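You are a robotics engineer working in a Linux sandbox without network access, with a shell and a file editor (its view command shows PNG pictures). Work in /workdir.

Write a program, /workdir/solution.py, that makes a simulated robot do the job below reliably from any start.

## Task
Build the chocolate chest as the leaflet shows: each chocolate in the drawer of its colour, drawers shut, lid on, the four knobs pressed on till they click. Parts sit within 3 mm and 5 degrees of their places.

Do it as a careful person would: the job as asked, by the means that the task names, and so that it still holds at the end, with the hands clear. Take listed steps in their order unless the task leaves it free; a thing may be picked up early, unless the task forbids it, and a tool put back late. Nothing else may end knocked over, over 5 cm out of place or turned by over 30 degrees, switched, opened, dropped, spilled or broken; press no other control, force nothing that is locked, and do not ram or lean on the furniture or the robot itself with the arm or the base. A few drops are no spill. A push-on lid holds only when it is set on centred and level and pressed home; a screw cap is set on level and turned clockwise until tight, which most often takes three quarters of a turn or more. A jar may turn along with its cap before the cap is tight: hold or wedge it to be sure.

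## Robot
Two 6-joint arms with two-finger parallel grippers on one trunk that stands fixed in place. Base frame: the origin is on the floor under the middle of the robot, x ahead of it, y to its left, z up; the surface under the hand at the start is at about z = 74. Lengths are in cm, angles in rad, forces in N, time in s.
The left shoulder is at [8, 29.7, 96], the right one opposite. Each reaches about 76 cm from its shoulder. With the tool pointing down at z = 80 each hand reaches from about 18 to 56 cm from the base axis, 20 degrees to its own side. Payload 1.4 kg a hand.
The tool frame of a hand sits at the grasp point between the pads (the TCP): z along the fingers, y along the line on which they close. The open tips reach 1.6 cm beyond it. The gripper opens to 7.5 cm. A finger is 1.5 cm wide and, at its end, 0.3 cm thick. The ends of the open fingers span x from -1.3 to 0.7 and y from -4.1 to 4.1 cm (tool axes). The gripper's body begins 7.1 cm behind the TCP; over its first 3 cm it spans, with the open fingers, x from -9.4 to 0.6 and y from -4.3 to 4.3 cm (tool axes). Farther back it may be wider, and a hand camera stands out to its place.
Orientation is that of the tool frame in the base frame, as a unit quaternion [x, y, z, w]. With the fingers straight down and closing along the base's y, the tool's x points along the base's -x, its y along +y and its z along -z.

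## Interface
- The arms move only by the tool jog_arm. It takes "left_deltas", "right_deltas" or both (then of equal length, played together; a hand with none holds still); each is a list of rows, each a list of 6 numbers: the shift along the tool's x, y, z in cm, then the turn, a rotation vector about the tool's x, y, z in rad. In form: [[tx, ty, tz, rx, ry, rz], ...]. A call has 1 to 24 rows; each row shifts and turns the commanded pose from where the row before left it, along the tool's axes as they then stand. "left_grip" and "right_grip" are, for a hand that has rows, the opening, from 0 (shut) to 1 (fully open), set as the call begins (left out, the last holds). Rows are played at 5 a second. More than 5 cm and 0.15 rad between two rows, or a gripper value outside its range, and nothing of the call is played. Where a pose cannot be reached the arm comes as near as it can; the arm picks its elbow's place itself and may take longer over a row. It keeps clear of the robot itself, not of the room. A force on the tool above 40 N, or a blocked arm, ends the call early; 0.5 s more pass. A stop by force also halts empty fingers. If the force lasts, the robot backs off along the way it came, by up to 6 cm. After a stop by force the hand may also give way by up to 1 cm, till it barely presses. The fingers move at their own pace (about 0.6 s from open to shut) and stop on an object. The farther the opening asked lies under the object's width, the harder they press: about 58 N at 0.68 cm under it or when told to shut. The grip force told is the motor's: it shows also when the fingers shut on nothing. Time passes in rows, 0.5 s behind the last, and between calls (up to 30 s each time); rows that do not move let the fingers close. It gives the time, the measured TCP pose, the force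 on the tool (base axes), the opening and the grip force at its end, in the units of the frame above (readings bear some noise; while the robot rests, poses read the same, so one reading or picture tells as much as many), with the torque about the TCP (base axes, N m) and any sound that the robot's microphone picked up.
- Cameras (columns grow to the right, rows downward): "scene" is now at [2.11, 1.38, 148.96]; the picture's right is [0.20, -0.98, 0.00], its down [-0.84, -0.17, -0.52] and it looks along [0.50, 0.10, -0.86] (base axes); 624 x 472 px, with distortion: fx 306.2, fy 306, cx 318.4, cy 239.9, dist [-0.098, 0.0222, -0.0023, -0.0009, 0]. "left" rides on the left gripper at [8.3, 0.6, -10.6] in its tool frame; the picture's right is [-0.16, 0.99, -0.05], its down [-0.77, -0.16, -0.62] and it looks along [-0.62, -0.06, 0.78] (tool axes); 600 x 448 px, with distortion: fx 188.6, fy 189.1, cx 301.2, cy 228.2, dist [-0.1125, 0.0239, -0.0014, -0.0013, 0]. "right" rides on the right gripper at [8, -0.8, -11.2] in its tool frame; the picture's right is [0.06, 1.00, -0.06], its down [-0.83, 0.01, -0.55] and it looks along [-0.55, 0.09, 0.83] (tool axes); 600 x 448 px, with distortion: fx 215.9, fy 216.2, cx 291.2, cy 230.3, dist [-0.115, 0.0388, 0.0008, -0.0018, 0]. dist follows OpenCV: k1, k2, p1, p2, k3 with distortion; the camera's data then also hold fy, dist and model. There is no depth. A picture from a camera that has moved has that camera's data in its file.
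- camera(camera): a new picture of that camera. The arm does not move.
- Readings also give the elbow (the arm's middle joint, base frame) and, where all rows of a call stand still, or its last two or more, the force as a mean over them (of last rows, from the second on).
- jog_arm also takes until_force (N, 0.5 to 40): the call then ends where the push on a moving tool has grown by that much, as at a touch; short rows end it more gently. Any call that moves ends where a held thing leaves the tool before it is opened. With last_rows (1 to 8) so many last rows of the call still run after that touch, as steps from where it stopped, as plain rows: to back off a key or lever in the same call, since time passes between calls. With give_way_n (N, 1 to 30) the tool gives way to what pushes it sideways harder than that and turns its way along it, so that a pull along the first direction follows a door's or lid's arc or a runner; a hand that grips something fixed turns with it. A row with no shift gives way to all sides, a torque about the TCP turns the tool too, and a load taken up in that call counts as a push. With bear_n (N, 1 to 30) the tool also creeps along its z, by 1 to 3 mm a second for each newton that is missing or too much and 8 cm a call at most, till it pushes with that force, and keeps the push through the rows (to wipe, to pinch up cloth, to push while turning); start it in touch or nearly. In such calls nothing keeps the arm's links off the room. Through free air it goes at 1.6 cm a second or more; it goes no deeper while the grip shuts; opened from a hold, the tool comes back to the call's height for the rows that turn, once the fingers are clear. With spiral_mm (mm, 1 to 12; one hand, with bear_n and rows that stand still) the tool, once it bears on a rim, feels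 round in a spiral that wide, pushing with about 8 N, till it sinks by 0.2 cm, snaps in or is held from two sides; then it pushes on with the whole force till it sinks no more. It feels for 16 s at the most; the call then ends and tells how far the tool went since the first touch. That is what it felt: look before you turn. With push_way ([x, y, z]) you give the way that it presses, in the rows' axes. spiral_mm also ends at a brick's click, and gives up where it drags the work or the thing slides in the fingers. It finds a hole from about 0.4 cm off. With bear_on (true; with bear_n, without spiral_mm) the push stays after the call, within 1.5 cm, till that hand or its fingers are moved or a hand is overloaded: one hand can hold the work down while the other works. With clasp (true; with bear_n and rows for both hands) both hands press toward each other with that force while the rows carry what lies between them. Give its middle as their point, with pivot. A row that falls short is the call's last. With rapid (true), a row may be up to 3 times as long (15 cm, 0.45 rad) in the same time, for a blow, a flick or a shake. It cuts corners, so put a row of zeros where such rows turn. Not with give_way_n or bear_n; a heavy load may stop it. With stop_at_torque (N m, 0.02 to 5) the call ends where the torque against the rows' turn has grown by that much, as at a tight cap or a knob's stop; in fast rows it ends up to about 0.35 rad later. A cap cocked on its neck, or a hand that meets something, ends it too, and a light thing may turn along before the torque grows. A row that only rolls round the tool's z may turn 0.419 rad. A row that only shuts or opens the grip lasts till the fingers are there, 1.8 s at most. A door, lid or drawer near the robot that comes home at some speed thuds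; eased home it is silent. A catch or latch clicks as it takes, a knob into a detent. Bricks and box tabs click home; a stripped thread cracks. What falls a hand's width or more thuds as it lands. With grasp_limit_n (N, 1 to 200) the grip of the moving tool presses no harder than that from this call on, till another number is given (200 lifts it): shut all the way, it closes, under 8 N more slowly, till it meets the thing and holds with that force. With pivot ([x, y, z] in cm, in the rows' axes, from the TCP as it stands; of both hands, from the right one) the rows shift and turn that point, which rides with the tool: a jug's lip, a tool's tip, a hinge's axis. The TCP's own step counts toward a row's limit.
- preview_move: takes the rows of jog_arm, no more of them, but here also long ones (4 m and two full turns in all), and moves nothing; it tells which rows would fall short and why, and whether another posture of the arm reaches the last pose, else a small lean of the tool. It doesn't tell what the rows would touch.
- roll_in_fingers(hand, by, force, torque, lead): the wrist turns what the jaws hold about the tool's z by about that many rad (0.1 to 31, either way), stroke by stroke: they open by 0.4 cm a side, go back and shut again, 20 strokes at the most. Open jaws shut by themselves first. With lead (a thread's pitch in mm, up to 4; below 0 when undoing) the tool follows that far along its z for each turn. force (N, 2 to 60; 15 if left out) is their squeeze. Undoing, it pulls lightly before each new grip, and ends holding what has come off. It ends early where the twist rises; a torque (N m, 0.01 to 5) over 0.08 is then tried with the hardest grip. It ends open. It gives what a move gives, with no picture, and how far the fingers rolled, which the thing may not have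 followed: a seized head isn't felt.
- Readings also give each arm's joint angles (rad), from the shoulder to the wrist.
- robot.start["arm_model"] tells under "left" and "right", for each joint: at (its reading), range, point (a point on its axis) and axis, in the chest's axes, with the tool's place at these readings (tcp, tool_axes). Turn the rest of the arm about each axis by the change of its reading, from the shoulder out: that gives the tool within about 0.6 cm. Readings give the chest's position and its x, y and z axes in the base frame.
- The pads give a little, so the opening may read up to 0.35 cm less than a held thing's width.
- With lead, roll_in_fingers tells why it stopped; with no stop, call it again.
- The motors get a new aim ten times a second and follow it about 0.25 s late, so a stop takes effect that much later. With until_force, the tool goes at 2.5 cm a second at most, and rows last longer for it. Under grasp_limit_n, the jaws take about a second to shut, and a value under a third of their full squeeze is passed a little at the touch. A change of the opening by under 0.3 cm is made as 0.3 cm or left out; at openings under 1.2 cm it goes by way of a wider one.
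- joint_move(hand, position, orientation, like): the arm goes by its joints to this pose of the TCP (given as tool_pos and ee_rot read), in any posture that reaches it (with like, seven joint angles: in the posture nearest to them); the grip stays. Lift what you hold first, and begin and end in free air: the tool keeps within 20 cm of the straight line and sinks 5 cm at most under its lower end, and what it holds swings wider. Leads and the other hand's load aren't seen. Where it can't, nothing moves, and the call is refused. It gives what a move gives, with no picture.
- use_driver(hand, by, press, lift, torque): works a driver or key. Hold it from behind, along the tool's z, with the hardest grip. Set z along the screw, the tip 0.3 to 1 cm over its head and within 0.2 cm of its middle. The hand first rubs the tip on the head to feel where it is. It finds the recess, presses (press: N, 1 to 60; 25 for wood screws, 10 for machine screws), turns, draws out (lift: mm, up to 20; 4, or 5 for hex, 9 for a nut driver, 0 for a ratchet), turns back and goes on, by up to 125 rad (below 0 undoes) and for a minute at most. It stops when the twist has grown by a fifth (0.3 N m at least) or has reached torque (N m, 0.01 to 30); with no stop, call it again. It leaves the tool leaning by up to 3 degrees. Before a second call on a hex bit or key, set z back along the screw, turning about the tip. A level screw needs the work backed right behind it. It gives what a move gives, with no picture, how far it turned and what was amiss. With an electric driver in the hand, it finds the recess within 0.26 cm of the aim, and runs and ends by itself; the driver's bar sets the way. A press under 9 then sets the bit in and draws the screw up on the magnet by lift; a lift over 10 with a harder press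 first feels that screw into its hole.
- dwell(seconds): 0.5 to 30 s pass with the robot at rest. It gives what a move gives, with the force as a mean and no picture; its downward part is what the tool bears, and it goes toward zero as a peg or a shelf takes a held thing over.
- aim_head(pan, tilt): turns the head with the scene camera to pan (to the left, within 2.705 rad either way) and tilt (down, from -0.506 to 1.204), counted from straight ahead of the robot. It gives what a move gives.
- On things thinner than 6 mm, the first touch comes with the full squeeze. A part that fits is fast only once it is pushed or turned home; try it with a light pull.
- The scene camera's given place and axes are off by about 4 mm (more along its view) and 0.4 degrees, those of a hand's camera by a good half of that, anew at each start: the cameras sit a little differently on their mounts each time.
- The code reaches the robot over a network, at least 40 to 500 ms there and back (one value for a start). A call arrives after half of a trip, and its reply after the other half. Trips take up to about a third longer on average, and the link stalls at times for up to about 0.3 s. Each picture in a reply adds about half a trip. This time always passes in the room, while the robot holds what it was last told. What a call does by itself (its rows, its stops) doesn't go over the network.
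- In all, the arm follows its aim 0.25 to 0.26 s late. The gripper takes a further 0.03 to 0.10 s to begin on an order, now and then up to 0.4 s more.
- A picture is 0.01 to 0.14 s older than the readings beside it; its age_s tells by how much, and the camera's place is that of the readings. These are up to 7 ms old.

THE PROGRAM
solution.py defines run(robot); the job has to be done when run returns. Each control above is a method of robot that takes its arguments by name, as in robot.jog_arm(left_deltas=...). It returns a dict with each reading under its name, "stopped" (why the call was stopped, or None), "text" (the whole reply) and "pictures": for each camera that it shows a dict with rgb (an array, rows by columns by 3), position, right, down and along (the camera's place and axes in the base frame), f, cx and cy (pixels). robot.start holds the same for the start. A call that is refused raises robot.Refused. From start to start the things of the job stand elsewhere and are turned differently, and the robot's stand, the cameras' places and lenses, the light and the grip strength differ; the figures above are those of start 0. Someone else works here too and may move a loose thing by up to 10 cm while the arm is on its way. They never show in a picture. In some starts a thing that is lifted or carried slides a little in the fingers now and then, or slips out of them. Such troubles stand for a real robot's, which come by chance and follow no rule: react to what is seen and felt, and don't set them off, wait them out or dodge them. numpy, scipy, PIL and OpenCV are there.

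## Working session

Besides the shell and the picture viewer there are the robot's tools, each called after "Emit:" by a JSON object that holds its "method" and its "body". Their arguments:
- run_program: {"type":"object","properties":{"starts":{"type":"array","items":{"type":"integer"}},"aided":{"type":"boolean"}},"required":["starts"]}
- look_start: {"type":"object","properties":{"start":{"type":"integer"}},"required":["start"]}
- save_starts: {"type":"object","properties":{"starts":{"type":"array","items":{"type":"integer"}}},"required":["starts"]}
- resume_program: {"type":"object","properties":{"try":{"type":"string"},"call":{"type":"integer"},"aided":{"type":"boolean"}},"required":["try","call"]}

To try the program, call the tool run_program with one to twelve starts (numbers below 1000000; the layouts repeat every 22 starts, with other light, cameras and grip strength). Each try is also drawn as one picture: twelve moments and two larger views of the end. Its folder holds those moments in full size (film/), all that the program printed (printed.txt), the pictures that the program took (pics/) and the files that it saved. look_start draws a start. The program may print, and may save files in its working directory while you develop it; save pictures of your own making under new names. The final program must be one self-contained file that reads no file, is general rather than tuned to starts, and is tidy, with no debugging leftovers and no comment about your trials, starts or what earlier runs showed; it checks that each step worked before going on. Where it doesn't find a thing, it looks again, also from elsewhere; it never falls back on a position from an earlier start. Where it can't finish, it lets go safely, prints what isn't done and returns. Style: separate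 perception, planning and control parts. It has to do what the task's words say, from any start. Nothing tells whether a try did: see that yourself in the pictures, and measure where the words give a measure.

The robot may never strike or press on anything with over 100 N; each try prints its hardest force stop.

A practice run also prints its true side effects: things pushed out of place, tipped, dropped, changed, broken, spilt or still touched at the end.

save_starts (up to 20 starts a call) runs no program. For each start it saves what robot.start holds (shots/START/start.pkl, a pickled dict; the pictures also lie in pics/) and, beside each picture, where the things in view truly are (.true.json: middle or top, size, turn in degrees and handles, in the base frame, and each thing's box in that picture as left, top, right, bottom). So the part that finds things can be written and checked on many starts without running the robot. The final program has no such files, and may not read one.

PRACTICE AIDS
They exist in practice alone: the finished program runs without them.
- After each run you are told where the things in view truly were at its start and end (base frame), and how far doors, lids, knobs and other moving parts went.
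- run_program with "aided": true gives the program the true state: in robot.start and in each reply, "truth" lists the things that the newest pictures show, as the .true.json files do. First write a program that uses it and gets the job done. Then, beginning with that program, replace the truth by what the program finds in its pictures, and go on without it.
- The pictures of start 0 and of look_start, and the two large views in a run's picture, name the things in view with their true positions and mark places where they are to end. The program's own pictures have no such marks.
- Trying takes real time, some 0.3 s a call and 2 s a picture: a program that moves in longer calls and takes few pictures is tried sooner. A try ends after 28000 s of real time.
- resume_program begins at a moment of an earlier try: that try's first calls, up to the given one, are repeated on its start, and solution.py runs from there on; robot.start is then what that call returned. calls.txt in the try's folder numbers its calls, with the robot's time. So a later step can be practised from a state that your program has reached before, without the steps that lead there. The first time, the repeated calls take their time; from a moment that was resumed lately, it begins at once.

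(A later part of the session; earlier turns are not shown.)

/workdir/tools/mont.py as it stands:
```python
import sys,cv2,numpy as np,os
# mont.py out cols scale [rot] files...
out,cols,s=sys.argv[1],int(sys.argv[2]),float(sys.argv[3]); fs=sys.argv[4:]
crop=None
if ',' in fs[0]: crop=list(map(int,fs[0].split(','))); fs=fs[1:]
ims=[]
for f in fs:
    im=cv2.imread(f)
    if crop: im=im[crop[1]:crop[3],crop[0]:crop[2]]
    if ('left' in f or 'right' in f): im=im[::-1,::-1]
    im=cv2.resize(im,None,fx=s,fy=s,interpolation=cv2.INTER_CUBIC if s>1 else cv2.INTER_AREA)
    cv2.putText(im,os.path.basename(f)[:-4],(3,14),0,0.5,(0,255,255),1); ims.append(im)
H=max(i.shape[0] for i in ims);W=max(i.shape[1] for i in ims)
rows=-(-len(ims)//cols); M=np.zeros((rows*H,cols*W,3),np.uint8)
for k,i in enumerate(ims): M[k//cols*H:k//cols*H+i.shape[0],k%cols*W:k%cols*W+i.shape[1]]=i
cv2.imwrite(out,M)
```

View /workdir/tmp/a.png

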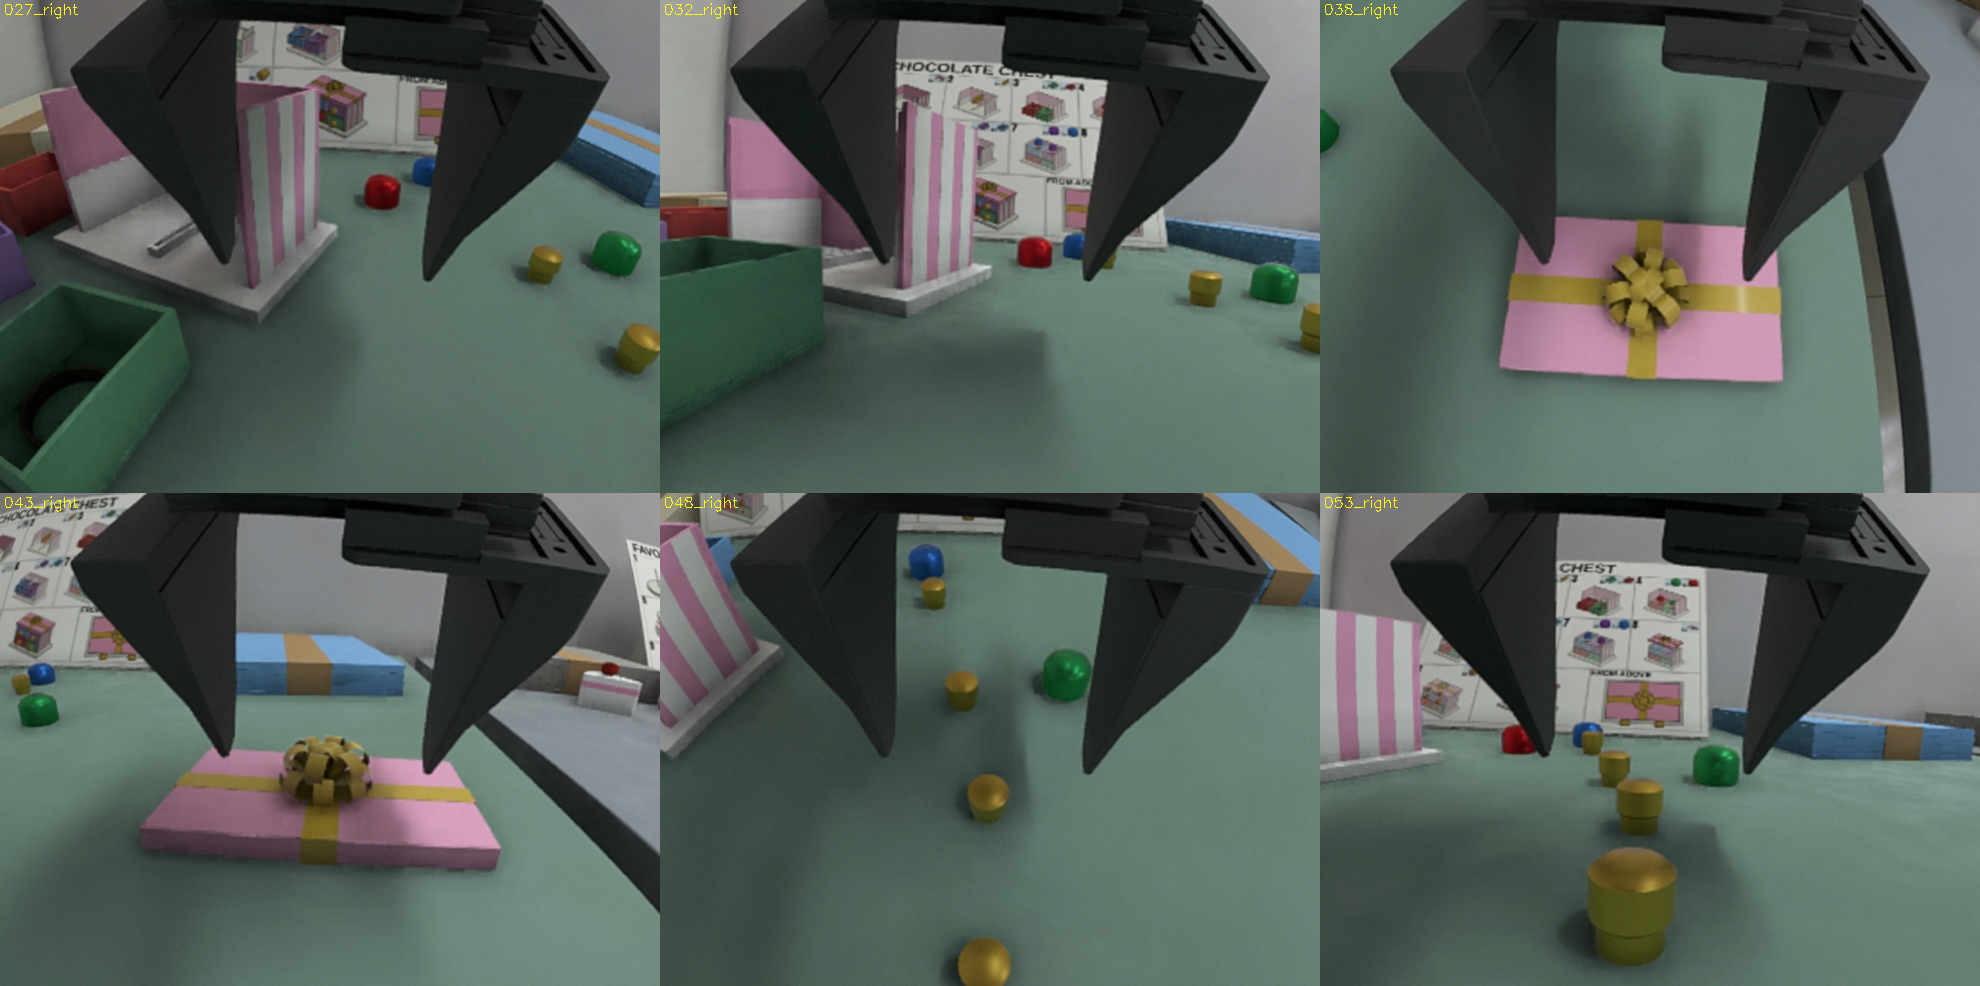

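View /workdir/tmp/b.png

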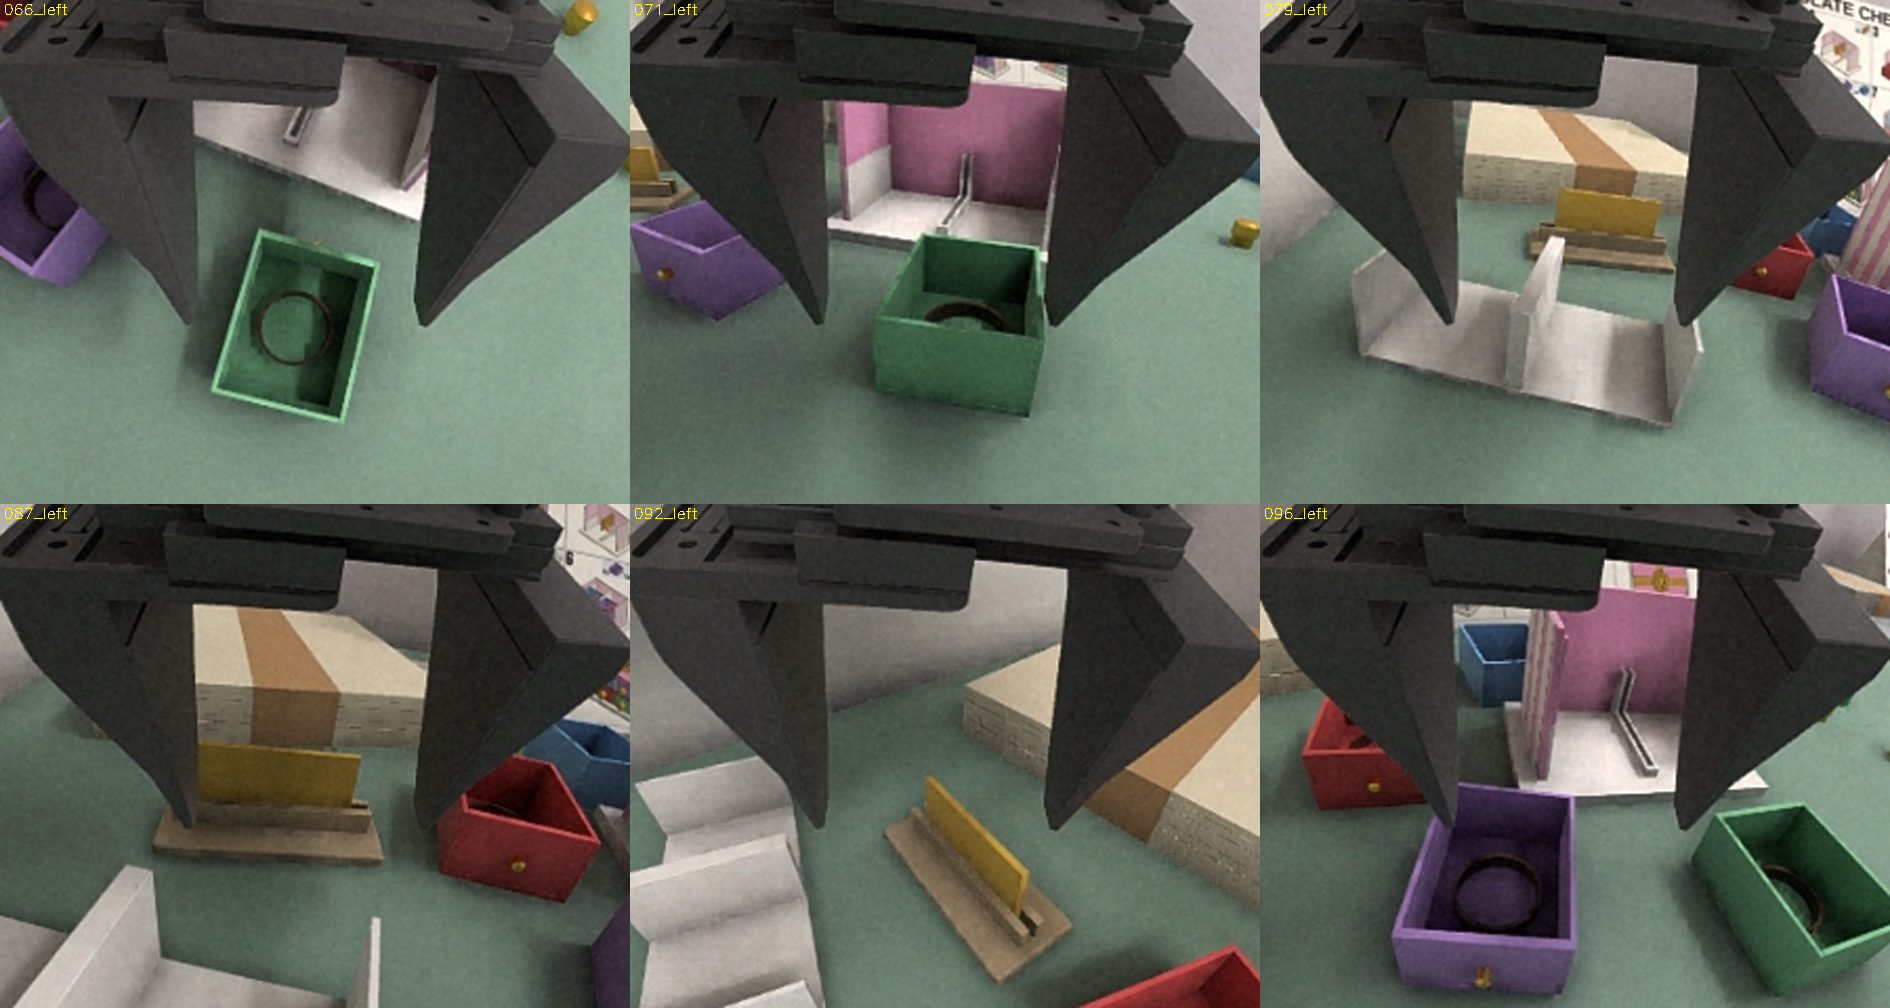

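```bash
cd /workdir; cat > dev/kin0.py <<'E'
import numpy as np, pickle,re
from scipy.spatial.transform import Rotation as Rot
np.set_printoptions(precision=3,suppress=True,linewidth=160)
def zero(m):
    idx=[0,1,3,4,5,6]
    at=np.array(m['at'])[idx];P=np.array(m['point'])[idx];A=np.array(m['axis'])[idx];A/=np.linalg.norm(A,axis=1)[:,None]
    ref=np.array([0,0,np.pi/2,np.pi/2,np.pi/2,0])
    R=np.eye(3);t=np.zeros(3);PP=[];AA=[]
    for i in range(6):
        PP.append(R@P[i]+t);AA.append(R@A[i])
        r=Rot.from_rotvec(A[i]*(ref[i]-at[i])).as_matrix()
        t=t+R@(P[i]-r@P[i]);R=R@r
    return np.array(PP),np.array(AA),R@np.array(m['tcp'])+t,R@np.array(m['tool_axes']).T
for s in (0,1,5):
    d=pickle.load(open(f'shots/{s}/start.pkl','rb'))
    print(d['chest position'],d['chest axes'])
    for h in ('left','right'):
        P,A,t,R=zero(d['arm_model'][h])
        if s==0: print(np.hstack([P,A]));print(R)
        print(t)
for s in range(26):
    d=pickle.load(open(f'shots/{s}/start.pkl','rb'))
    o=[]
    for h in ('left','right'):
        p=d['pictures'][h];R=Rot.from_quat(d[h+'_ee_rot']).as_matrix()
        o+=[R.T@(p['position']-d[h+'_tool_pos']),R.T@p['along']]
    print(s,*[x.round(2) for x in o],d['chest position'],d['chest axes'][0])
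E
python3 dev/kin0.py; python3 - <<'E'
import json,glob
for s in (5,2,0,1,4):
    T={}
    for f in glob.glob(f'/workdir/shots/{s}/pics/*.true.json'):
        for t in json.load(open(f))['things']:
            T[t['name'].split()[-1]]=(t['size'],t['foot_top_z'])
    print(s,T)
E
```

```text
[0.0, -0.0, 96.0] [[1.0, 0.0002, 0.0], [-0.0002, 1.0, 0.0], [0.0, 0.0, 1.0]]
[[ 6.    30.    -4.09   0.     0.    -1.   ]
 [ 7.997 29.996  0.     0.     1.     0.   ]
 [ 7.999 29.996 26.401  0.     1.     0.   ]
 [32.501 29.997 32.398  0.     1.    -0.   ]
 [36.448 29.996 24.999  1.    -0.     0.   ]
 [32.502 30.002 21.476 -0.     0.     1.   ]]
[[-1.  0.  0.]
 [ 0.  1. -0.]
 [-0. -0. -1.]]
[28.105 29.999  8.368]
[[  6.    -30.     -4.09    0.      0.      1.   ]
 [  8.002 -29.996   0.      0.      1.      0.   ]
 [  8.004 -29.997  26.404   0.      1.      0.   ]
 [ 32.5   -29.997  32.398   0.      1.      0.   ]
 [ 36.447 -30.002  24.998  -1.      0.     -0.   ]
 [ 32.499 -30.005  21.468   0.      0.     -1.   ]]
[[-1.  0.  0.]
 [-0.  1.  0.]
 [-0.  0. -1.]]
[ 28.094 -30.001   8.363]
[0.0, -0.0, 95.99] [[1.0, -0.0001, 0.0], [0.0001, 1.0, 0.0], [0.0, 0.0, 1.0]]
[28.099 29.997  8.365]
[ 28.095 -29.995   8.373]
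[0.01, -0.01, 96.0] [[1.0, 0.0, 0.0], [0.0, 1.0, 0.0], [0.0, 0.0, 1.0]]
[28.096 29.997  8.366]
[ 28.101 -30.002   8.371]
0 [  8.28   0.56 -10.55] [-0.62 -0.06  0.79] [  7.9   -0.96 -11.16] [-0.55  0.09  0.83] [0.0, -0.0, 96.0] [1.0, 0.0002, 0.0]
1 [  7.6    1.17 -10.74] [-0.63 -0.12  0.77] [  8.35  -0.49 -10.71] [-0.6   0.01  0.8 ] [0.0, -0.0, 95.99] [1.0, -0.0001, 0.0]
2 [  8.42   1.2  -10.69] [-0.59  0.01  0.81] [  7.79  -1.41 -11.01] [-0.67  0.09  0.74] [-0.01, 0.0, 95.98] [1.0, 0.0, 0.0]
3 [  7.99   0.46 -10.66] [-0.58 -0.08  0.81] [  7.42  -0.33 -10.56] [-0.66  0.13  0.74] [-0.02, 0.0, 95.99] [1.0, 0.0, 0.0]
4 [  8.39   1.41 -10.83] [-0.65  0.    0.76] [  8.62  -0.66 -10.81] [-0.57  0.12  0.81] [0.01, 0.0, 96.01] [1.0, -0.0004, 0.0]
5 [  8.27   0.33 -10.79] [-0.55 -0.01  0.83] [  7.85  -1.18 -11.04] [-0.66  0.07  0.75] [0.01, -0.01, 96.0] [1.0, 0.0, 0.0]
6 [  8.48   1.13 -10.64] [-0.57 -0.12  0.82] [  8.21  -0.35 -10.64] [-0.65  0.1   0.76] [0.01, -0.02, 96.0] [1.0, -0.0003, 0.0]
7 [  8.24   0.89 -11.1 ] [-0.57 -0.06  0.82] [  7.87  -0.36 -10.8 ] [-0.57  0.09  0.81] [0.0, 0.0, 96.0] [1.0, 0.0, 0.0]
8 [  8.47   0.47 -10.98] [-0.61 -0.08  0.79] [  8.13  -0.85 -10.74] [-0.55  0.1   0.83] [-0.0, 0.0, 96.01] [1.0, -0.0003, 0.0]
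9 [  8.56   0.64 -10.71] [-0.54 -0.08  0.84] [  8.7   -0.72 -11.01] [-0.62  0.05  0.78] [0.01, 0.01, 96.02] [1.0, 0.0, 0.0]
10 [  8.28   0.7  -10.81] [-0.55 -0.1   0.83] [  7.7   -1.39 -10.9 ] [-0.65  0.09  0.76] [-0.0, -0.01, 96.02] [1.0, 0.0002, 0.0]
11 [  7.45   1.29 -10.54] [-0.59 -0.12  0.8 ] [  8.07  -0.3  -11.16] [-0.65  0.03  0.76] [0.01, -0.0, 96.0] [1.0, 0.0005, 0.0]
12 [  8.46   0.41 -11.17] [-0.62 -0.02  0.79] [  8.38  -0.81 -10.9 ] [-0.67 -0.    0.74] [-0.02, 0.01, 96.0] [1.0, 0.0, 0.0]
13 [  8.04   0.18 -10.57] [-0.58 -0.04  0.82] [  7.64  -0.42 -10.79] [-0.57 -0.01  0.82] [-0.01, 0.0, 96.0] [1.0, 0.0, 0.0]
14 [  8.1    1.16 -10.74] [-0.59 -0.05  0.81] [  7.7   -1.04 -10.94] [-0.62  0.08  0.78] [-0.0, 0.02, 95.99] [1.0, 0.0, 0.0]
15 [  8.22   0.7  -10.56] [-0.61 -0.07  0.79] [  8.6   -1.14 -11.13] [-0.64  0.06  0.77] [-0.02, -0.01, 96.01] [1.0, -0.0004, 0.0]
16 [  8.15   1.23 -10.91] [-0.57 -0.09  0.81] [  8.14  -0.4  -10.92] [-0.67  0.08  0.74] [-0.0, -0.01, 96.01] [1.0, 0.0003, 0.0]
17 [  7.96   1.01 -10.77] [-0.67 -0.02  0.74] [  7.99  -0.68 -11.05] [-0.55  0.1   0.83] [-0.01, -0.01, 95.99] [1.0, 0.0, 0.0]
18 [  8.06   1.27 -11.01] [-0.67 -0.06  0.74] [  8.03  -1.03 -11.1 ] [-0.59  0.09  0.8 ] [-0.01, -0.0, 96.0] [1.0, 0.0001, 0.0]
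19 [  8.26   1.09 -10.74] [-0.63 -0.09  0.77] [  8.28  -0.55 -10.75] [-0.68  0.04  0.74] [0.01, -0.0, 95.98] [1.0, -0.0004, 0.0]
20 [  8.15   0.87 -10.77] [-0.55 -0.06  0.83] [  8.32  -0.54 -11.18] [-0.56  0.05  0.83] [0.02, 0.01, 95.99] [1.0, 0.0002, 0.0]
21 [  7.85   0.26 -10.64] [-0.6  -0.07  0.8 ] [  8.31  -0.61 -10.84] [-0.64  0.03  0.77] [0.01, 0.01, 96.0] [1.0, 0.0, 0.0]
22 [  8.     0.96 -10.7 ] [-0.54 -0.07  0.84] [  7.98  -0.63 -11.14] [-0.54  0.03  0.84] [0.0, 0.0, 96.01] [1.0, 0.0002, 0.0]
23 [  7.99   1.08 -10.55] [-0.66 -0.09  0.75] [  7.99  -0.7  -10.88] [-0.58  0.02  0.81] [-0.01, 0.0, 96.02] [1.0, -0.0001, 0.0]
24 [  8.28   1.01 -10.67] [-0.58 -0.1   0.81] [  8.6   -0.65 -11.17] [-0.57  0.08  0.82] [-0.01, 0.01, 96.01] [1.0, 0.0, 0.0]
25 [  8.41   0.35 -10.82] [-0.64  0.    0.77] [  8.02  -0.89 -10.65] [-0.65  0.04  0.76] [0.01, 0.01, 96.01] [1.0, 0.0, 0.0]
5 {'carcass': ([13.7, 8.5, 8.3], [74.6, 82.9]), 'divider': ([0.3, 5.9, 3.2], [75.2, 78.4]), 'insert': ([11.1, 5.9, 3.5], [74.6, 78.1]), 'lid': ([12.6, 7.3, 2.9], [74.6, 77.5]), 'drawer': ([4.9, 3.0, 6.7], [74.6, 77.6]), 'chocolate': ([2.5, 2.5, 2.1], [74.6, 76.7]), 'knob': ([1.6, 1.6, 1.7], [74.6, 76.3])}
2 {'carcass': ([14.1, 8.7, 8.5], [73.3, 81.8]), 'divider': ([0.3, 6.1, 3.3], [73.8, 77.1]), 'insert': ([11.4, 6.0, 3.6], [73.3, 76.8]), 'lid': ([12.9, 7.5, 3.0], [73.3, 76.3]), 'drawer': ([5.0, 3.1, 6.8], [73.3, 76.4]), 'chocolate': ([2.6, 2.6, 2.1], [73.3, 75.4]), 'knob': ([1.6, 1.6, 1.7], [73.3, 75.0])}
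0 {'carcass': ([15.0, 9.2, 9.0], [74.0, 83.1]), 'divider': ([0.3, 6.5, 3.5], [74.7, 78.1]), 'insert': ([12.1, 6.4, 3.8], [74.0, 77.8]), 'lid': ([13.7, 8.0, 3.2], [74.0, 77.2]), 'drawer': ([5.3, 3.3, 7.3], [74.0, 77.3]), 'chocolate': ([2.8, 2.8, 2.3], [74.0, 76.3]), 'knob': ([1.7, 1.7, 1.8], [74.0, 75.9])}
1 {'carcass': ([15.5, 9.6, 9.4], [73.4, 82.7]), 'divider': ([0.3, 6.7, 3.6], [74.0, 77.6]), 'insert': ([12.6, 6.7, 3.9], [73.4, 77.3]), 'lid': ([14.2, 8.3, 3.3], [73.4, 76.7]), 'drawer': ([5.5, 3.4, 7.6], [73.4, 76.8]), 'chocolate': ([2.9, 2.9, 2.3], [73.4, 75.7]), 'knob': ([1.8, 1.8, 1.9], [73.4, 75.3])}
4 {'carcass': ([15.7, 9.7, 9.5], [74.6, 84.1]), 'divider': ([0.3, 6.8, 3.6], [75.3, 78.9]), 'insert': ([12.7, 6.7, 4.0], [74.6, 78.6]), 'lid': ([14.4, 8.4, 3.3], [74.6, 77.9]), 'drawer': ([5.6, 3.4, 7.6], [74.6, 78.1]), 'chocolate': ([2.9, 2.9, 2.4], [74.6, 77.0]), 'knob': ([1.8, 1.8, 1.9], [74.6, 76.5])}
```

```bash
cd /workdir; which gcc cc g++; python3 -m pip list 2>/dev/null | head -30; cat > dev/base0.py <<'E'
import numpy as np, cv2, time, pickle, os, sys, math
from scipy.spatial.transform import Rotation as Rot
np.set_printoptions(precision=3,suppress=True,linewidth=180)
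def rx(a): c,s=math.cos(a),math.sin(a); return np.array([[1,0,0],[0,c,-s],[0,s,c]])
def ry(a): c,s=math.cos(a),math.sin(a); return np.array([[c,0,s],[0,1,0],[-s,0,c]])
def rz(a): c,s=math.cos(a),math.sin(a); return np.array([[c,-s,0],[s,c,0],[0,0,1]])
def pose(p,R):
    T=np.eye(4);T[:3,:3]=R;T[:3,3]=p;return T
DOWN=np.diag([-1.,1,-1]); WRIST=np.array([-4.4,0,-16.63])
BASE={'left':np.array([6,30,96.]),'right':np.array([6,-30,96.])}
L1=26.4;L2=math.hypot(24.5,6);A2=math.atan2(6,24.5)
def fk(h,q):
    R=rz(q[0]);p=BASE[h]+R@[2,0,0]
    R=R@ry(q[1]);p=p+R@[0,0,L1]
    R=R@ry(q[2]);p=p+R@[24.5,0,6]
    R=R@ry(q[3]);p=p+R@[0,0,-7.4]
    R=R@rx(q[4])@rz(q[5])@DOWN
    return pose(p-R@WRIST,R)
def canon(h,j):
    s=-1 if h=='left' else 1
    return np.array([s*j[0],j[1],j[3]-np.pi/2,j[4]-np.pi/2,-s*(j[5]-np.pi/2),-s*j[6]])
LO=np.array([-2.5,-1.536,0.035-np.pi/2,-1.536-np.pi/2,-1.536,-2.059]);HI=np.array([2.5,2.059,3.054-np.pi/2,1.536-np.pi/2,1.536,2.059])
def ik(h,T):
    w=T[:3,3]+T[:3,:3]@WRIST-BASE[h]
    q0=math.atan2(w[1],w[0]);M=rz(-q0)@T[:3,:3]@DOWN
    a=math.asin(np.clip(-M[1,2],-1,1));th=math.atan2(M[0,2],M[2,2]);b=math.atan2(M[1,0],M[1,1])
    x=math.hypot(w[0],w[1])-2+7.4*math.sin(th);z=w[2]+7.4*math.cos(th)
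    c=(x*x+z*z-L1*L1-L2*L2)/(2*L1*L2)
    if abs(c)>1: return None
    e=math.acos(c);q1=math.atan2(x,z)-math.atan2(L2*math.sin(e),L1+L2*c);q2=e-np.pi/2+A2
    q=np.array([q0,q1,q2,th-q1-q2,a,b])
    return q if np.all(q>LO) and np.all(q<HI) else None
def down(yaw,pitch=0,side=0): return rz(np.radians(yaw))@ry(-np.radians(pitch))@rx(np.radians(side))@DOWN
LOG=[]
def keep(tag,r):
    LOG.append((tag,r)); return r
def dump():
    pickle.dump(LOG,open('log.pkl','wb'))
class Arm:
    def __init__(s,robot,h):
        s.robot=robot;s.h=h;s.read(robot.start);s.jm(s.T)
    def read(s,r):
        s.r=r;s.q=canon(s.h,r[s.h+'_joint angles']);s.T=fk(s.h,s.q);s.fkerr=s.T[:3,3]-r[s.h+'_tool_pos'];s.T[:3,3]=r[s.h+'_tool_pos']
    def jm(s,T):
        s.read(s.robot.joint_move(hand=s.h,position=T[:3,3].tolist(),orientation=Rot.from_matrix(T[:3,:3]).as_quat().tolist()));s.cmd=T.copy()
        keep('jm',dict(s.r,cmd=s.cmd.copy(),hand=s.h))
    def play(s,Ts,grip=None,**kw):
        for k in range(0,len(Ts),24):
            rows=[]
            for T in Ts[k:k+24]:
                D=np.linalg.inv(s.cmd)@T;rows.append([*D[:3,3].tolist(),*Rot.from_matrix(D[:3,:3]).as_rotvec().tolist()]);s.cmd=T.copy()
            a={s.h+'_deltas':rows}
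            if grip is not None:a[s.h+'_grip']=grip
            s.read(s.robot.jog_arm(**a,**kw))
            keep('jog',dict(s.r,cmd=s.cmd.copy(),hand=s.h))
            if s.r['stopped']: print('STOPPED',s.r['stopped']);break
        return s.r
    def goq(s,q,n=None,**kw):
        q0=ik(s.h,s.cmd)
        for n in range(n or 1,200):
            Ts=[s.cmd]+[fk(s.h,q0+(q-q0)*(i+1)/n) for i in range(n)]
            Ds=[np.linalg.inv(a)@b for a,b in zip(Ts,Ts[1:])]
            if all(np.linalg.norm(D[:3,3])<4.5 and Rot.from_matrix(D[:3,:3]).magnitude()<0.14 for D in Ds):break
        return s.play(Ts[1:],**kw)
    def go(s,p,R,**kw):
        q=ik(s.h,pose(p,R))
        if q is None: print('no ik',p);return None
        return s.goq(q,**kw)
    def line(s,p,R=None,step=4,**kw):
        R=s.cmd[:3,:3] if R is None else R
        p0=s.cmd[:3,3].copy();R0=s.cmd[:3,:3].copy();v=Rot.from_matrix(R@R0.T).as_rotvec();p=np.array(p,float)
        n=int(max(np.linalg.norm(p-p0)/step,np.linalg.norm(v)/0.14))+1
        return s.play([pose(p0+(p-p0)*(i+1)/n,Rot.from_rotvec(v*(i+1)/n).as_matrix()@R0) for i in range(n)],**kw)
    def pic(s,tag='pic'):
        r=s.robot.camera(camera=s.h);keep(tag,dict(r,q=s.q.copy(),T=s.T.copy(),cmd=s.cmd.copy(),hand=s.h,gap=s.r[s.h+'_finger_gap']));return r
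E
cat > dev/e2.py <<'E'
def run(robot):
    keep('start',robot.start)
    L=Arm(robot,'left');R=Arm(robot,'right')
    L.go([28,48,98],down(30,10))
    rng=np.random.default_rng(0)
    # leaflet
    for p,y,pi in [((58,0,100),15,60),((70,12,104),15,65),((70,-4,104),10,65),((68,-4,92),10,65),((68,12,92),15,65)]:
        if R.go(p,down(y,pi)): R.pic('leaf')
    R.go((45,-20,95),down(20,30))
    R.go((36,-18,84),down(20,0))
    # fingers
    for g in (1,0.75,0.5,0.25,0):
        R.play([R.cmd],grip=g);R.pic('finger');print(R.r['right_finger_gap'])
    R.go((40,-15,88),down(20,20),grip=1)
    q0=ik('right',R.cmd);q=q0.copy()
    for i in range(45):
        sc=[0.06,0.02,0.008][i%3]
        d=rng.normal(size=6)*sc-0.2*(q-q0)*(i%3==0)
        qb=R.q.copy();q=q+d
        if i<36:R.goq(q,n=1+(i//3)%3*2)
        else:R.jm(fk('right',q))
        print(i,(d*1000).round(),((R.q-qb)*1000).round(),((q-R.q)*1000).round(),R.fkerr.round(2),R.r['clock'])
    for sg in (1,-1):
      for i in range(12):
        q=q+0.004*sg;qb=R.q.copy();R.goq(q);print(((R.q-qb)*1000).round(),((q-R.q)*1000).round(),R.r['right_ft_force'])
    R.read(robot.dwell(seconds=5));print(((q-R.q)*1000).round())
    dump()
E
cat dev/base0.py dev/e2.py > solution.py; python3 -c "
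exec(open('dev/base0.py').read())
d=pickle.load(open('shots/0/start.pkl','rb'))
for h in BASE:
    q=canon(h,d[h+'_joint angles']);print(fk(h,q)[:3,3],d[h+'_tool_pos'],ik(h,fk(h,q))-q)
for z in (75,78,81,84,87,90,93,96):
    o=[]
    for p in (-45,-35,-25,-15,0,10,20,30,40,50):
        ok=[r for r in range(5,90) if ik('left',pose([6+r,30,z],down(0,p))) is not None]
        o.append(f'{p}:{ok[0]}-{ok[-1]}' if ok else f'{p}:-')
    print(z,*o)
print('yaw 90')
for z in (75,78,81,84,87,90,93,96):
    o=[]
    for p in (-60,-45,-35,-25,-15,0,10,20,30,40,50):
        ok=[r for r in range(5,90) if ik('left',pose([6+r,30,z],down(90,p))) is not None]
        o.append(f'{p}:{ok[0]}-{ok[-1]}' if ok else f'{p}:-')
    print(z,*o)
"
```

```text
[28.915 26.318 97.106] [28.86, 26.33, 97.09] [-0.  0. -0.  0. -0.  0.]
[27.068 -3.053 97.184] [27.05, -2.99, 97.25] [-0. -0.  0. -0.  0.  0.]
75 -45:5-28 -35:5-33 -25:5-38 -15:5-42 0:6-49 10:10-53 20:15-57 30:19-61 40:23-65 50:26-69
78 -45:5-27 -35:5-32 -25:5-37 -15:5-42 0:5-48 10:8-53 20:13-57 30:18-61 40:22-65 50:27-69
81 -45:5-26 -35:5-31 -25:5-36 -15:5-41 0:5-48 10:5-52 20:5-56 30:14-61 40:20-65 50:26-69
84 -45:5-24 -35:5-29 -25:5-34 -15:5-40 0:5-47 10:5-51 20:5-56 30:7-60 40:12-64 50:23-68
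87 -45:5-21 -35:5-26 -25:5-32 -15:5-38 0:5-46 10:5-51 20:5-55 30:6-59 40:11-64 50:15-68
90 -45:5-18 -35:5-23 -25:5-29 -15:5-36 0:5-45 10:5-50 20:5-54 30:5-58 40:9-63 50:14-67
93 -45:5-12 -35:5-18 -25:5-25 -15:5-33 0:5-43 10:5-48 20:5-53 30:5-57 40:8-62 50:12-66
96 -45:- -35:- -25:7-18 -15:5-28 0:5-40 10:5-46 20:5-51 30:5-56 40:8-61 50:10-65
yaw 90
75 -60:5-45 -45:5-49 -35:5-50 -25:5-51 -15:5-52 0:9-53 10:10-53 20:10-53 30:10-52 40:18-52 50:30-51
78 -60:5-45 -45:5-49 -35:5-50 -25:5-51 -15:5-52 0:7-53 10:8-53 20:7-53 30:10-52 40:18-52 50:30-50
81 -60:5-45 -45:5-49 -35:5-50 -25:5-51 -15:5-52 0:5-52 10:5-52 20:5-52 30:10-52 40:18-51 50:30-50
84 -60:5-44 -45:5-48 -35:5-50 -25:5-50 -15:5-51 0:5-51 10:5-52 20:5-51 30:10-51 40:18-50 50:30-48
87 -60:5-42 -45:5-47 -35:5-49 -25:5-49 -15:5-50 0:5-50 10:5-51 20:5-50 30:10-50 40:18-49 50:30-47
90 -60:5-40 -45:5-46 -35:5-47 -25:5-48 -15:5-49 0:5-49 10:5-49 20:6-49 30:10-48 40:18-47 50:30-44
93 -60:5-36 -45:5-43 -35:5-45 -25:5-46 -15:5-47 0:5-47 10:5-47 20:8-47 30:10-46 40:18-44 50:30-41
96 -60:15-28 -45:10-40 -35:9-42 -25:8-44 -15:8-44 0:7-44 10:8-44 20:11-44 30:13-43 40:18-40 50:30-34which: no gcc in (/usr/local/sbin:/usr/local/bin:/usr/sbin:/usr/bin:/sbin:/bin)
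which: no cc in (/usr/local/sbin:/usr/local/bin:/usr/sbin:/usr/bin:/sbin:/bin)
which: no g++ in (/usr/local/sbin:/usr/local/bin:/usr/sbin:/usr/bin:/sbin:/bin)
```

Emit:
{"method": "run_program", "body": {"starts": [1], "aided": true}}

```text
start 1: the program ran to its end; ended at 123 s after 90 calls; force stops 0; side effects: none; picture: runs/005_start1/film.png
truly, at the start (base frame, cm): chest carcass middle [51.9, 7.7, 78.0], turned -99.0 degrees; gold divider middle [56.3, 41.4, 75.8], turned 0.0 degrees; white shelf insert middle [46.3, 45.7, 75.3], turned -102.0 degrees; gold bow lid middle [41.7, -34.3, 75.0], turned -91.0 degrees; red paper drawer middle [56.3, 30.4, 75.1], turned -107.0 degrees; green paper drawer middle [40.0, 16.8, 75.1], turned 77.0 degrees; green foil chocolate middle [52.2, -10.9, 74.5], turned -101.0 degrees; blue paper drawer middle [63.1, 20.0, 75.1], turned 89.0 degrees; blue foil chocolate middle [65.4, -0.5, 74.5], turned -19.0 degrees; purple paper drawer middle [45.6, 28.5, 75.1], turned -121.0 degrees; purple foil chocolate middle [30.1, -11.8, 74.5], turned 102.0 degrees; gold drawer knob middle [36.7, -6.8, 74.3], turned 35.0 degrees; gold drawer knob middle [50.5, -4.8, 74.3], turned -171.0 degrees; gold drawer knob middle [60.7, -1.8, 74.3], turned 68.0 degrees; gold drawer knob middle [43.6, -6.6, 74.3], turned 152.0 degrees
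truly, at the end (base frame, cm): chest carcass middle [51.9, 7.7, 78.0], turned -99.0 degrees; gold divider middle [56.3, 41.4, 75.8], turned 0.0 degrees; white shelf insert middle [46.3, 45.7, 75.3], turned -102.0 degrees; gold bow lid middle [41.7, -34.3, 75.0], turned -91.0 degrees; red paper drawer middle [56.3, 30.4, 75.1], turned -107.0 degrees; red foil chocolate middle [60.0, 4.2, 74.5], turned -168.0 degrees; green paper drawer middle [40.0, 16.8, 75.1], turned 77.0 degrees; green foil chocolate middle [52.2, -10.9, 74.5], turned -101.0 degrees; blue paper drawer middle [63.1, 20.0, 75.1], turned 89.0 degrees; blue foil chocolate middle [65.4, -0.5, 74.5], turned -19.0 degrees; purple paper drawer middle [45.6, 28.5, 75.1], turned -121.0 degrees; purple foil chocolate middle [30.1, -11.8, 74.5], turned 102.0 degrees; gold drawer knob middle [36.7, -6.8, 74.3], turned 35.0 degrees; gold drawer knob middle [50.5, -4.8, 74.3], turned -171.0 degrees; gold drawer knob middle [60.7, -1.8, 74.3], turned 68.0 degrees; gold drawer knob middle [43.6, -6.6, 74.3], turned 152.0 degrees
 13.] [ -6.  -2. -10.   4.   7.   0.] [-2. -6. -8. -5.  7.  7.] [ 0.03 -0.03  0.02] 83.2
39 [ -58.  -76.  -94.  -80. -155.  -65.] [ -54.  -72.  -88.  -81. -144.  -52.] [ -6. -10. -14.  -3.  -4.  -6.] [-0.01 -0.06 -0.03] 84.4
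40 [ 26.  -7.  17. -10.  35.   4.] [16. -1. -1. -3. 21.  0.] [  4. -16.   4. -10.  10.  -2.] [-0.03  0.   -0.08] 85.5
41 [ -3.  20.  -3. -10.   2.  -0.] [  0.   0.   0. -14.  10.   0.] [ 1.  4.  1. -6.  2. -2.] [ 0.01 -0.01 -0.02] 86.8
42 [ 88. -48.  76.  49.  15.  26.] [ 85. -28.  69.  38.  10.  17.] [  5. -15.   9.   5.   7.   6.] [-0.01  0.01 -0.05] 88.0
43 [-17.  47. -14.  -9. -21.  -7.] [-8. 19.  0.  0. -5.  0.] [ -4.  13.  -6.  -4. -10.  -0.] [ 0.03 -0.    0.01] 89.0
44 [ -0.   6.  -5.  -1. -11.  -7.] [ -2.  14.  -5.  -2. -12.  -5.] [-2.  5. -5. -3. -9. -2.] [ 0.02 -0.   -0.03] 90.2
[ 4.  0.  0. -1.  0.  2.] [-2.  9. -1.  2. -5. -0.] [-0.9, 0.3, 0.2]
[1. 3. 0. 0. 0. 0.] [ 1. 10.  3.  6. -1.  4.] [0.4, -0.6, 0.1]
[2. 4. 2. 1. 2. 2.] [ 3. 10.  5.  9.  1.  6.] [0.3, 0.1, 0.9]
[2. 3. 2. 7. 2. 5.] [ 5. 11.  7.  6.  3.  5.] [0.0, 0.9, 0.5]
[ 5.  2. 10.  0.  0.  2.] [ 4. 13.  1. 10.  7.  7.] [-0.1, 0.1, 0.6]
[3. 2. 0. 9. 3. 5.] [ 5. 15.  5.  5.  8.  6.] [0.1, -0.4, 0.4]
[4. 7. 4. 5. 3. 7.] [ 5. 12.  5.  4.  9.  3.] [-1.0, -0.1, -0.2]
[2. 3. 5. 0. 9. 3.] [ 7. 13.  4.  8.  4.  4.] [0.0, 0.6, 0.1]
[7. 2. 5. 6. 0. 0.] [ 4. 15.  3.  6.  8.  8.] [0.7, 0.3, -0.3]
[5. 5. 4. 3. 2. 4.] [ 3. 14.  3.  7. 10.  8.] [0.3, -0.3, -0.5]
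[3. 9. 1. 7. 9. 8.] [4. 9. 6. 4. 5. 4.] [-1.0, 0.6, 0.4]
[6. 5. 0. 9. 0. 2.] [ 2.  8. 10. -1.  9.  6.] [-1.1, 0.1, 1.0]
[-2.  0.  0.  0.  0.  0.] [-0.  4.  6. -5.  5.  2.] [-0.1, -0.3, 0.2]
[ 2.  0.  0. -7.  0. -2.] [-6. -0.  2. -2.  1. -0.] [-0.5, 0.5, -0.2]
[-6. -2.  0.  0.  0.  0.] [-4. -2. -2. -6. -3. -4.] [0.9, 0.2, -0.6]
[-1.  0.  0. -7. -2. -5.] [-7. -6. -6. -3. -5. -3.] [-0.4, 0.1, -0.6]
[-4.  2. -3.  0. -4. -3.] [ -7. -12.  -7.  -7.  -5.  -4.] [-1.1, -1.5, 0.0]
[-7. -2. -5. -4.  0. -2.] [ -4. -14.  -6.  -7.  -9.  -6.] [-0.5, -0.5, -0.8]
[-3. -8. -2. -8. -1. -3.] [ -5. -10.  -8.  -3. -12.  -7.] [0.4, -0.7, -0.6]
[-4. -2. -4.  0. -7. -4.] [ -5. -12.  -8.  -7.  -9.  -7.] [2.0, 0.8, -0.5]
[-3. -4. -7. -2. -6. -7.] [ -6. -12.  -5.  -9.  -7.  -4.] [0.7, 0.5, -1.0]
[-7. -1. -3. -4.  0. -3.] [ -3. -15.  -6.  -9. -11.  -5.] [0.2, 1.0, -0.6]
[-2. -2. -5. -3. -5. -6.] [ -5. -17.  -5. -10. -10.  -3.] [0.2, -0.3, -0.2]
[-3. -5. -6. -5. -5. -1.] [ -6. -16.  -3.  -9.  -9.  -6.] [0.1, -0.9, -1.1]
[ -6. -16.  -3.  -9.  -9.  -6.]
```

```bash
cd /workdir/runs/005_start1; head -44 printed.txt | cut -c1-110; ls pics/*.png | wc -l; python3 /workdir/tools/mont.py /workdir/tmp/a.png 2 1.6 $(ls pics/*_right.png | sed -n 2,5p)
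```

```text
no ik (70, 12, 104)
no ik (70, -4, 104)
no ik (68, 12, 92)
7.5
5.6
3.8
1.9
0.0
0 [  8.  -8.  38.   6. -32.  22.] [  9.  -6.  39.  -6. -29.  14.] [  5. -14.  16.  -6. -11.   4.] [0.03 0.03 0
1 [ 26.  19. -14. -25. -12.   1.] [ 26.   0.   5. -26. -18.   2.] [ 5.  5. -3. -5. -5.  2.] [-0.01  0.01  0.01
2 [-19.  -2. -10.  -6.  -4.  -3.] [-9.  0.  0. -9. -1.  0.] [ -5.   3. -13.  -2.  -8.  -0.] [ 0.03  0.01 -0.03
3 [ 22.  61. -11.  87. -30.  17.] [ 16.  46.  -4.  74. -32.   8.] [  1.  18. -20.  11.  -7.   9.] [-0.01 -0.  
4 [ 18.   2. -15. -18.  -9.   4.] [ 12.  10. -22.  -2.  -7.  13.] [  7.  10. -13.  -5.  -9.   0.] [ 0.02 -0.03
5 [-8. -2. -1.  4.  2.  3.] [-2.  0.  0.  0.  0.  1.] [  1.   8. -14.  -1.  -7.   2.] [-0.   -0.01 -0.02] 32.8
6 [-49. -22.  50.  80. -58.  82.] [-42.  -3.  33.  68. -59.  81.] [ -5. -11.   2.  11.  -6.   3.] [-0.03 -0.01
7 [27. 16.  5. -6. 29. 39.] [14.  0.  5.  2. 17. 38.] [7. 5. 3. 3. 6. 4.] [0.05 0.   0.04] 36.6
8 [ 14.  11.   3. -10.  -0.   5.] [18.  5.  9. -9.  2.  7.] [ 4. 10. -4.  2.  4.  3.] [-0.06 -0.01 -0.04] 38.5
9 [-85.   9.  17.  19. -48. -74.] [-75.  11.   9.  16. -40. -65.] [-6.  8.  4.  6. -4. -6.] [-0.01  0.01 -0.02
10 [ -9. -23.  35. -10.   7.  -5.] [-14.  -2.  31.   0.   2.  -5.] [ -1. -13.   8.  -4.   1.  -6.] [-0.05 -0. 
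11 [ 13.  11.   5. -18.   0.   5.] [  7.   0.   5. -16.   0.  -2.] [ 5. -3.  8. -6.  1.  1.] [0.02 0.01 0.  ] 
12 [  69.  -51.   89. -100.   -8.   37.] [  66.  -40.   93. -103.   -2.   32.] [  7. -14.   4.  -3.  -5.   6.]
13 [  1.  40.   4. -13.  -8. -22.] [  4.  15.  10. -12.  -7.  -7.] [ 4. 11. -2. -4. -6. -9.] [ 0.02 -0.02 -0.0
14 [-10.   5.   5.  10.  -6.  14.] [-4.  4.  0.  0. -4.  2.] [-2. 12.  2.  7. -8.  2.] [0.01 0.   0.02] 46.5
15 [-21.  82. -66. -44.  51.  37.] [-19.  91. -56. -33.  37.  36.] [-4.  3. -7. -5.  6.  3.] [-0.03  0.03 -0.0
16 [  3. -12. -27. -28.  10.  20.] [  0.   0. -36. -23.   9.  21.] [ -1.  -9.   2. -10.   7.   2.] [-0.08 -0.0
17 [ -1.  -9.   7. -10.  -6.   5.] [  0.  -6.   5. -16.   0.   5.] [ -2. -11.   4.  -4.   1.   2.] [-0.02  0.0
18 [-135.   -2.  -58.   23.   20.  -25.] [-135.   -3.  -40.   11.   17.  -14.] [ -2. -10. -14.   8.   4.  -9.]
19 [ 14. -15.  28.  15.  17.  23.] [ 4. -9.  7. 14. 13. 13.] [  8. -16.   8.   8.   8.   1.] [ 0.03 -0.   -0.0
20 [  6.   7.   1. -11.  -1.  -6.] [ 9.  0.  0.  0.  0. -2.] [  6. -10.   8.  -3.   7.  -3.] [0.01 0.05 0.04] 
21 [-62.  -8. -51. -51. -45. -20.] [-60.  -3. -40. -47. -28. -12.] [  3. -14.  -3.  -7. -10. -11.] [ 0.03 -0.0
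22 [ 7. 26. -0. 21. 28. 23.] [ 6.  1.  0.  8. 15. 10.] [ 5. 11. -3.  6.  3.  2.] [ 0.01  0.01 -0.  ] 58.9
23 [-19.  10.   3.   3.   3.   3.] [-11.  13.   0.   6.   2.   5.] [-3.  8. -1.  3.  4.  0.] [-0.05 -0.04 -0.0
24 [  57.  -50. -121.   10.  -28.   28.] [  47.  -20. -124.   14.  -14.   25.] [  7. -22.   2.  -1. -10.   3.]
25 [ -6.   2. -17. -10.  -0. -30.] [  0.  -7.  -4.  -6.  -5. -16.] [  1. -14. -11.  -5.  -5. -11.] [ 0.02 -0.0
26 [  2.  -1.  -9. -19.   4.  -2.] [  2.  -1. -17. -21.   0.  -7.] [  1. -14.  -3.  -3.  -1.  -6.] [-0.01  0.0
27 [  -5.  -33.  131.   17.   30. -125.] [  -2.  -35.  125.    7.   23. -125.] [ -1. -12.   3.   7.   6.  -7.]
28 [33. 18. 21.  1. 18.  7.] [25.  0. 23.  4. 19. -2.] [7. 7. 1. 4. 6. 3.] [-0.03  0.05 -0.01] 68.5
29 [  5.  -1. -12.   8. -15.  -2.] [ 5.  0.  0.  5. -4.  0.] [  7.   6. -11.   7.  -6.   1.] [-0.03 -0.   -0.0
30 [  8. -78.  31.   3.  -8.  19.] [ 10. -56.  12.   7.  -8.  17.] [  5. -17.   8.   3.  -6.   3.] [-0.01  0. 
31 [-10.  28.   7.  -9. -39. -26.] [ -5.   3.  13.  -5. -37. -14.] [ 0.  8.  2. -1. -8. -9.] [-0.01 -0.03  0.0
32 [  9.  -0.  -2.  13. -10.  -5.] [ 2.  4.  0.  7. -7. -3.] [  7.   4.   0.   5. -11. -11.] [-0.01 -0.01  0.0
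33 [ -9.  30. -53. -23. -66.  34.] [ -2.  24. -41. -11. -66.  22.] [ -0.   9. -12.  -7. -11.   1.] [0.   0.04 
34 [ 16. -10.   3. -26.  -9.  28.] [ 11.   2.  -7. -22. -14.  23.] [  5.  -2.  -1. -11.  -7.   6.] [ 0.01 -0.0
35 [ 1. 18. -6.  5. -2.  5.] [  3.   0.   0. -11.   0.   7.] [ 3. 16. -8.  5. -8.  3.] [0.02 0.05 0.03] 79.8
10
```

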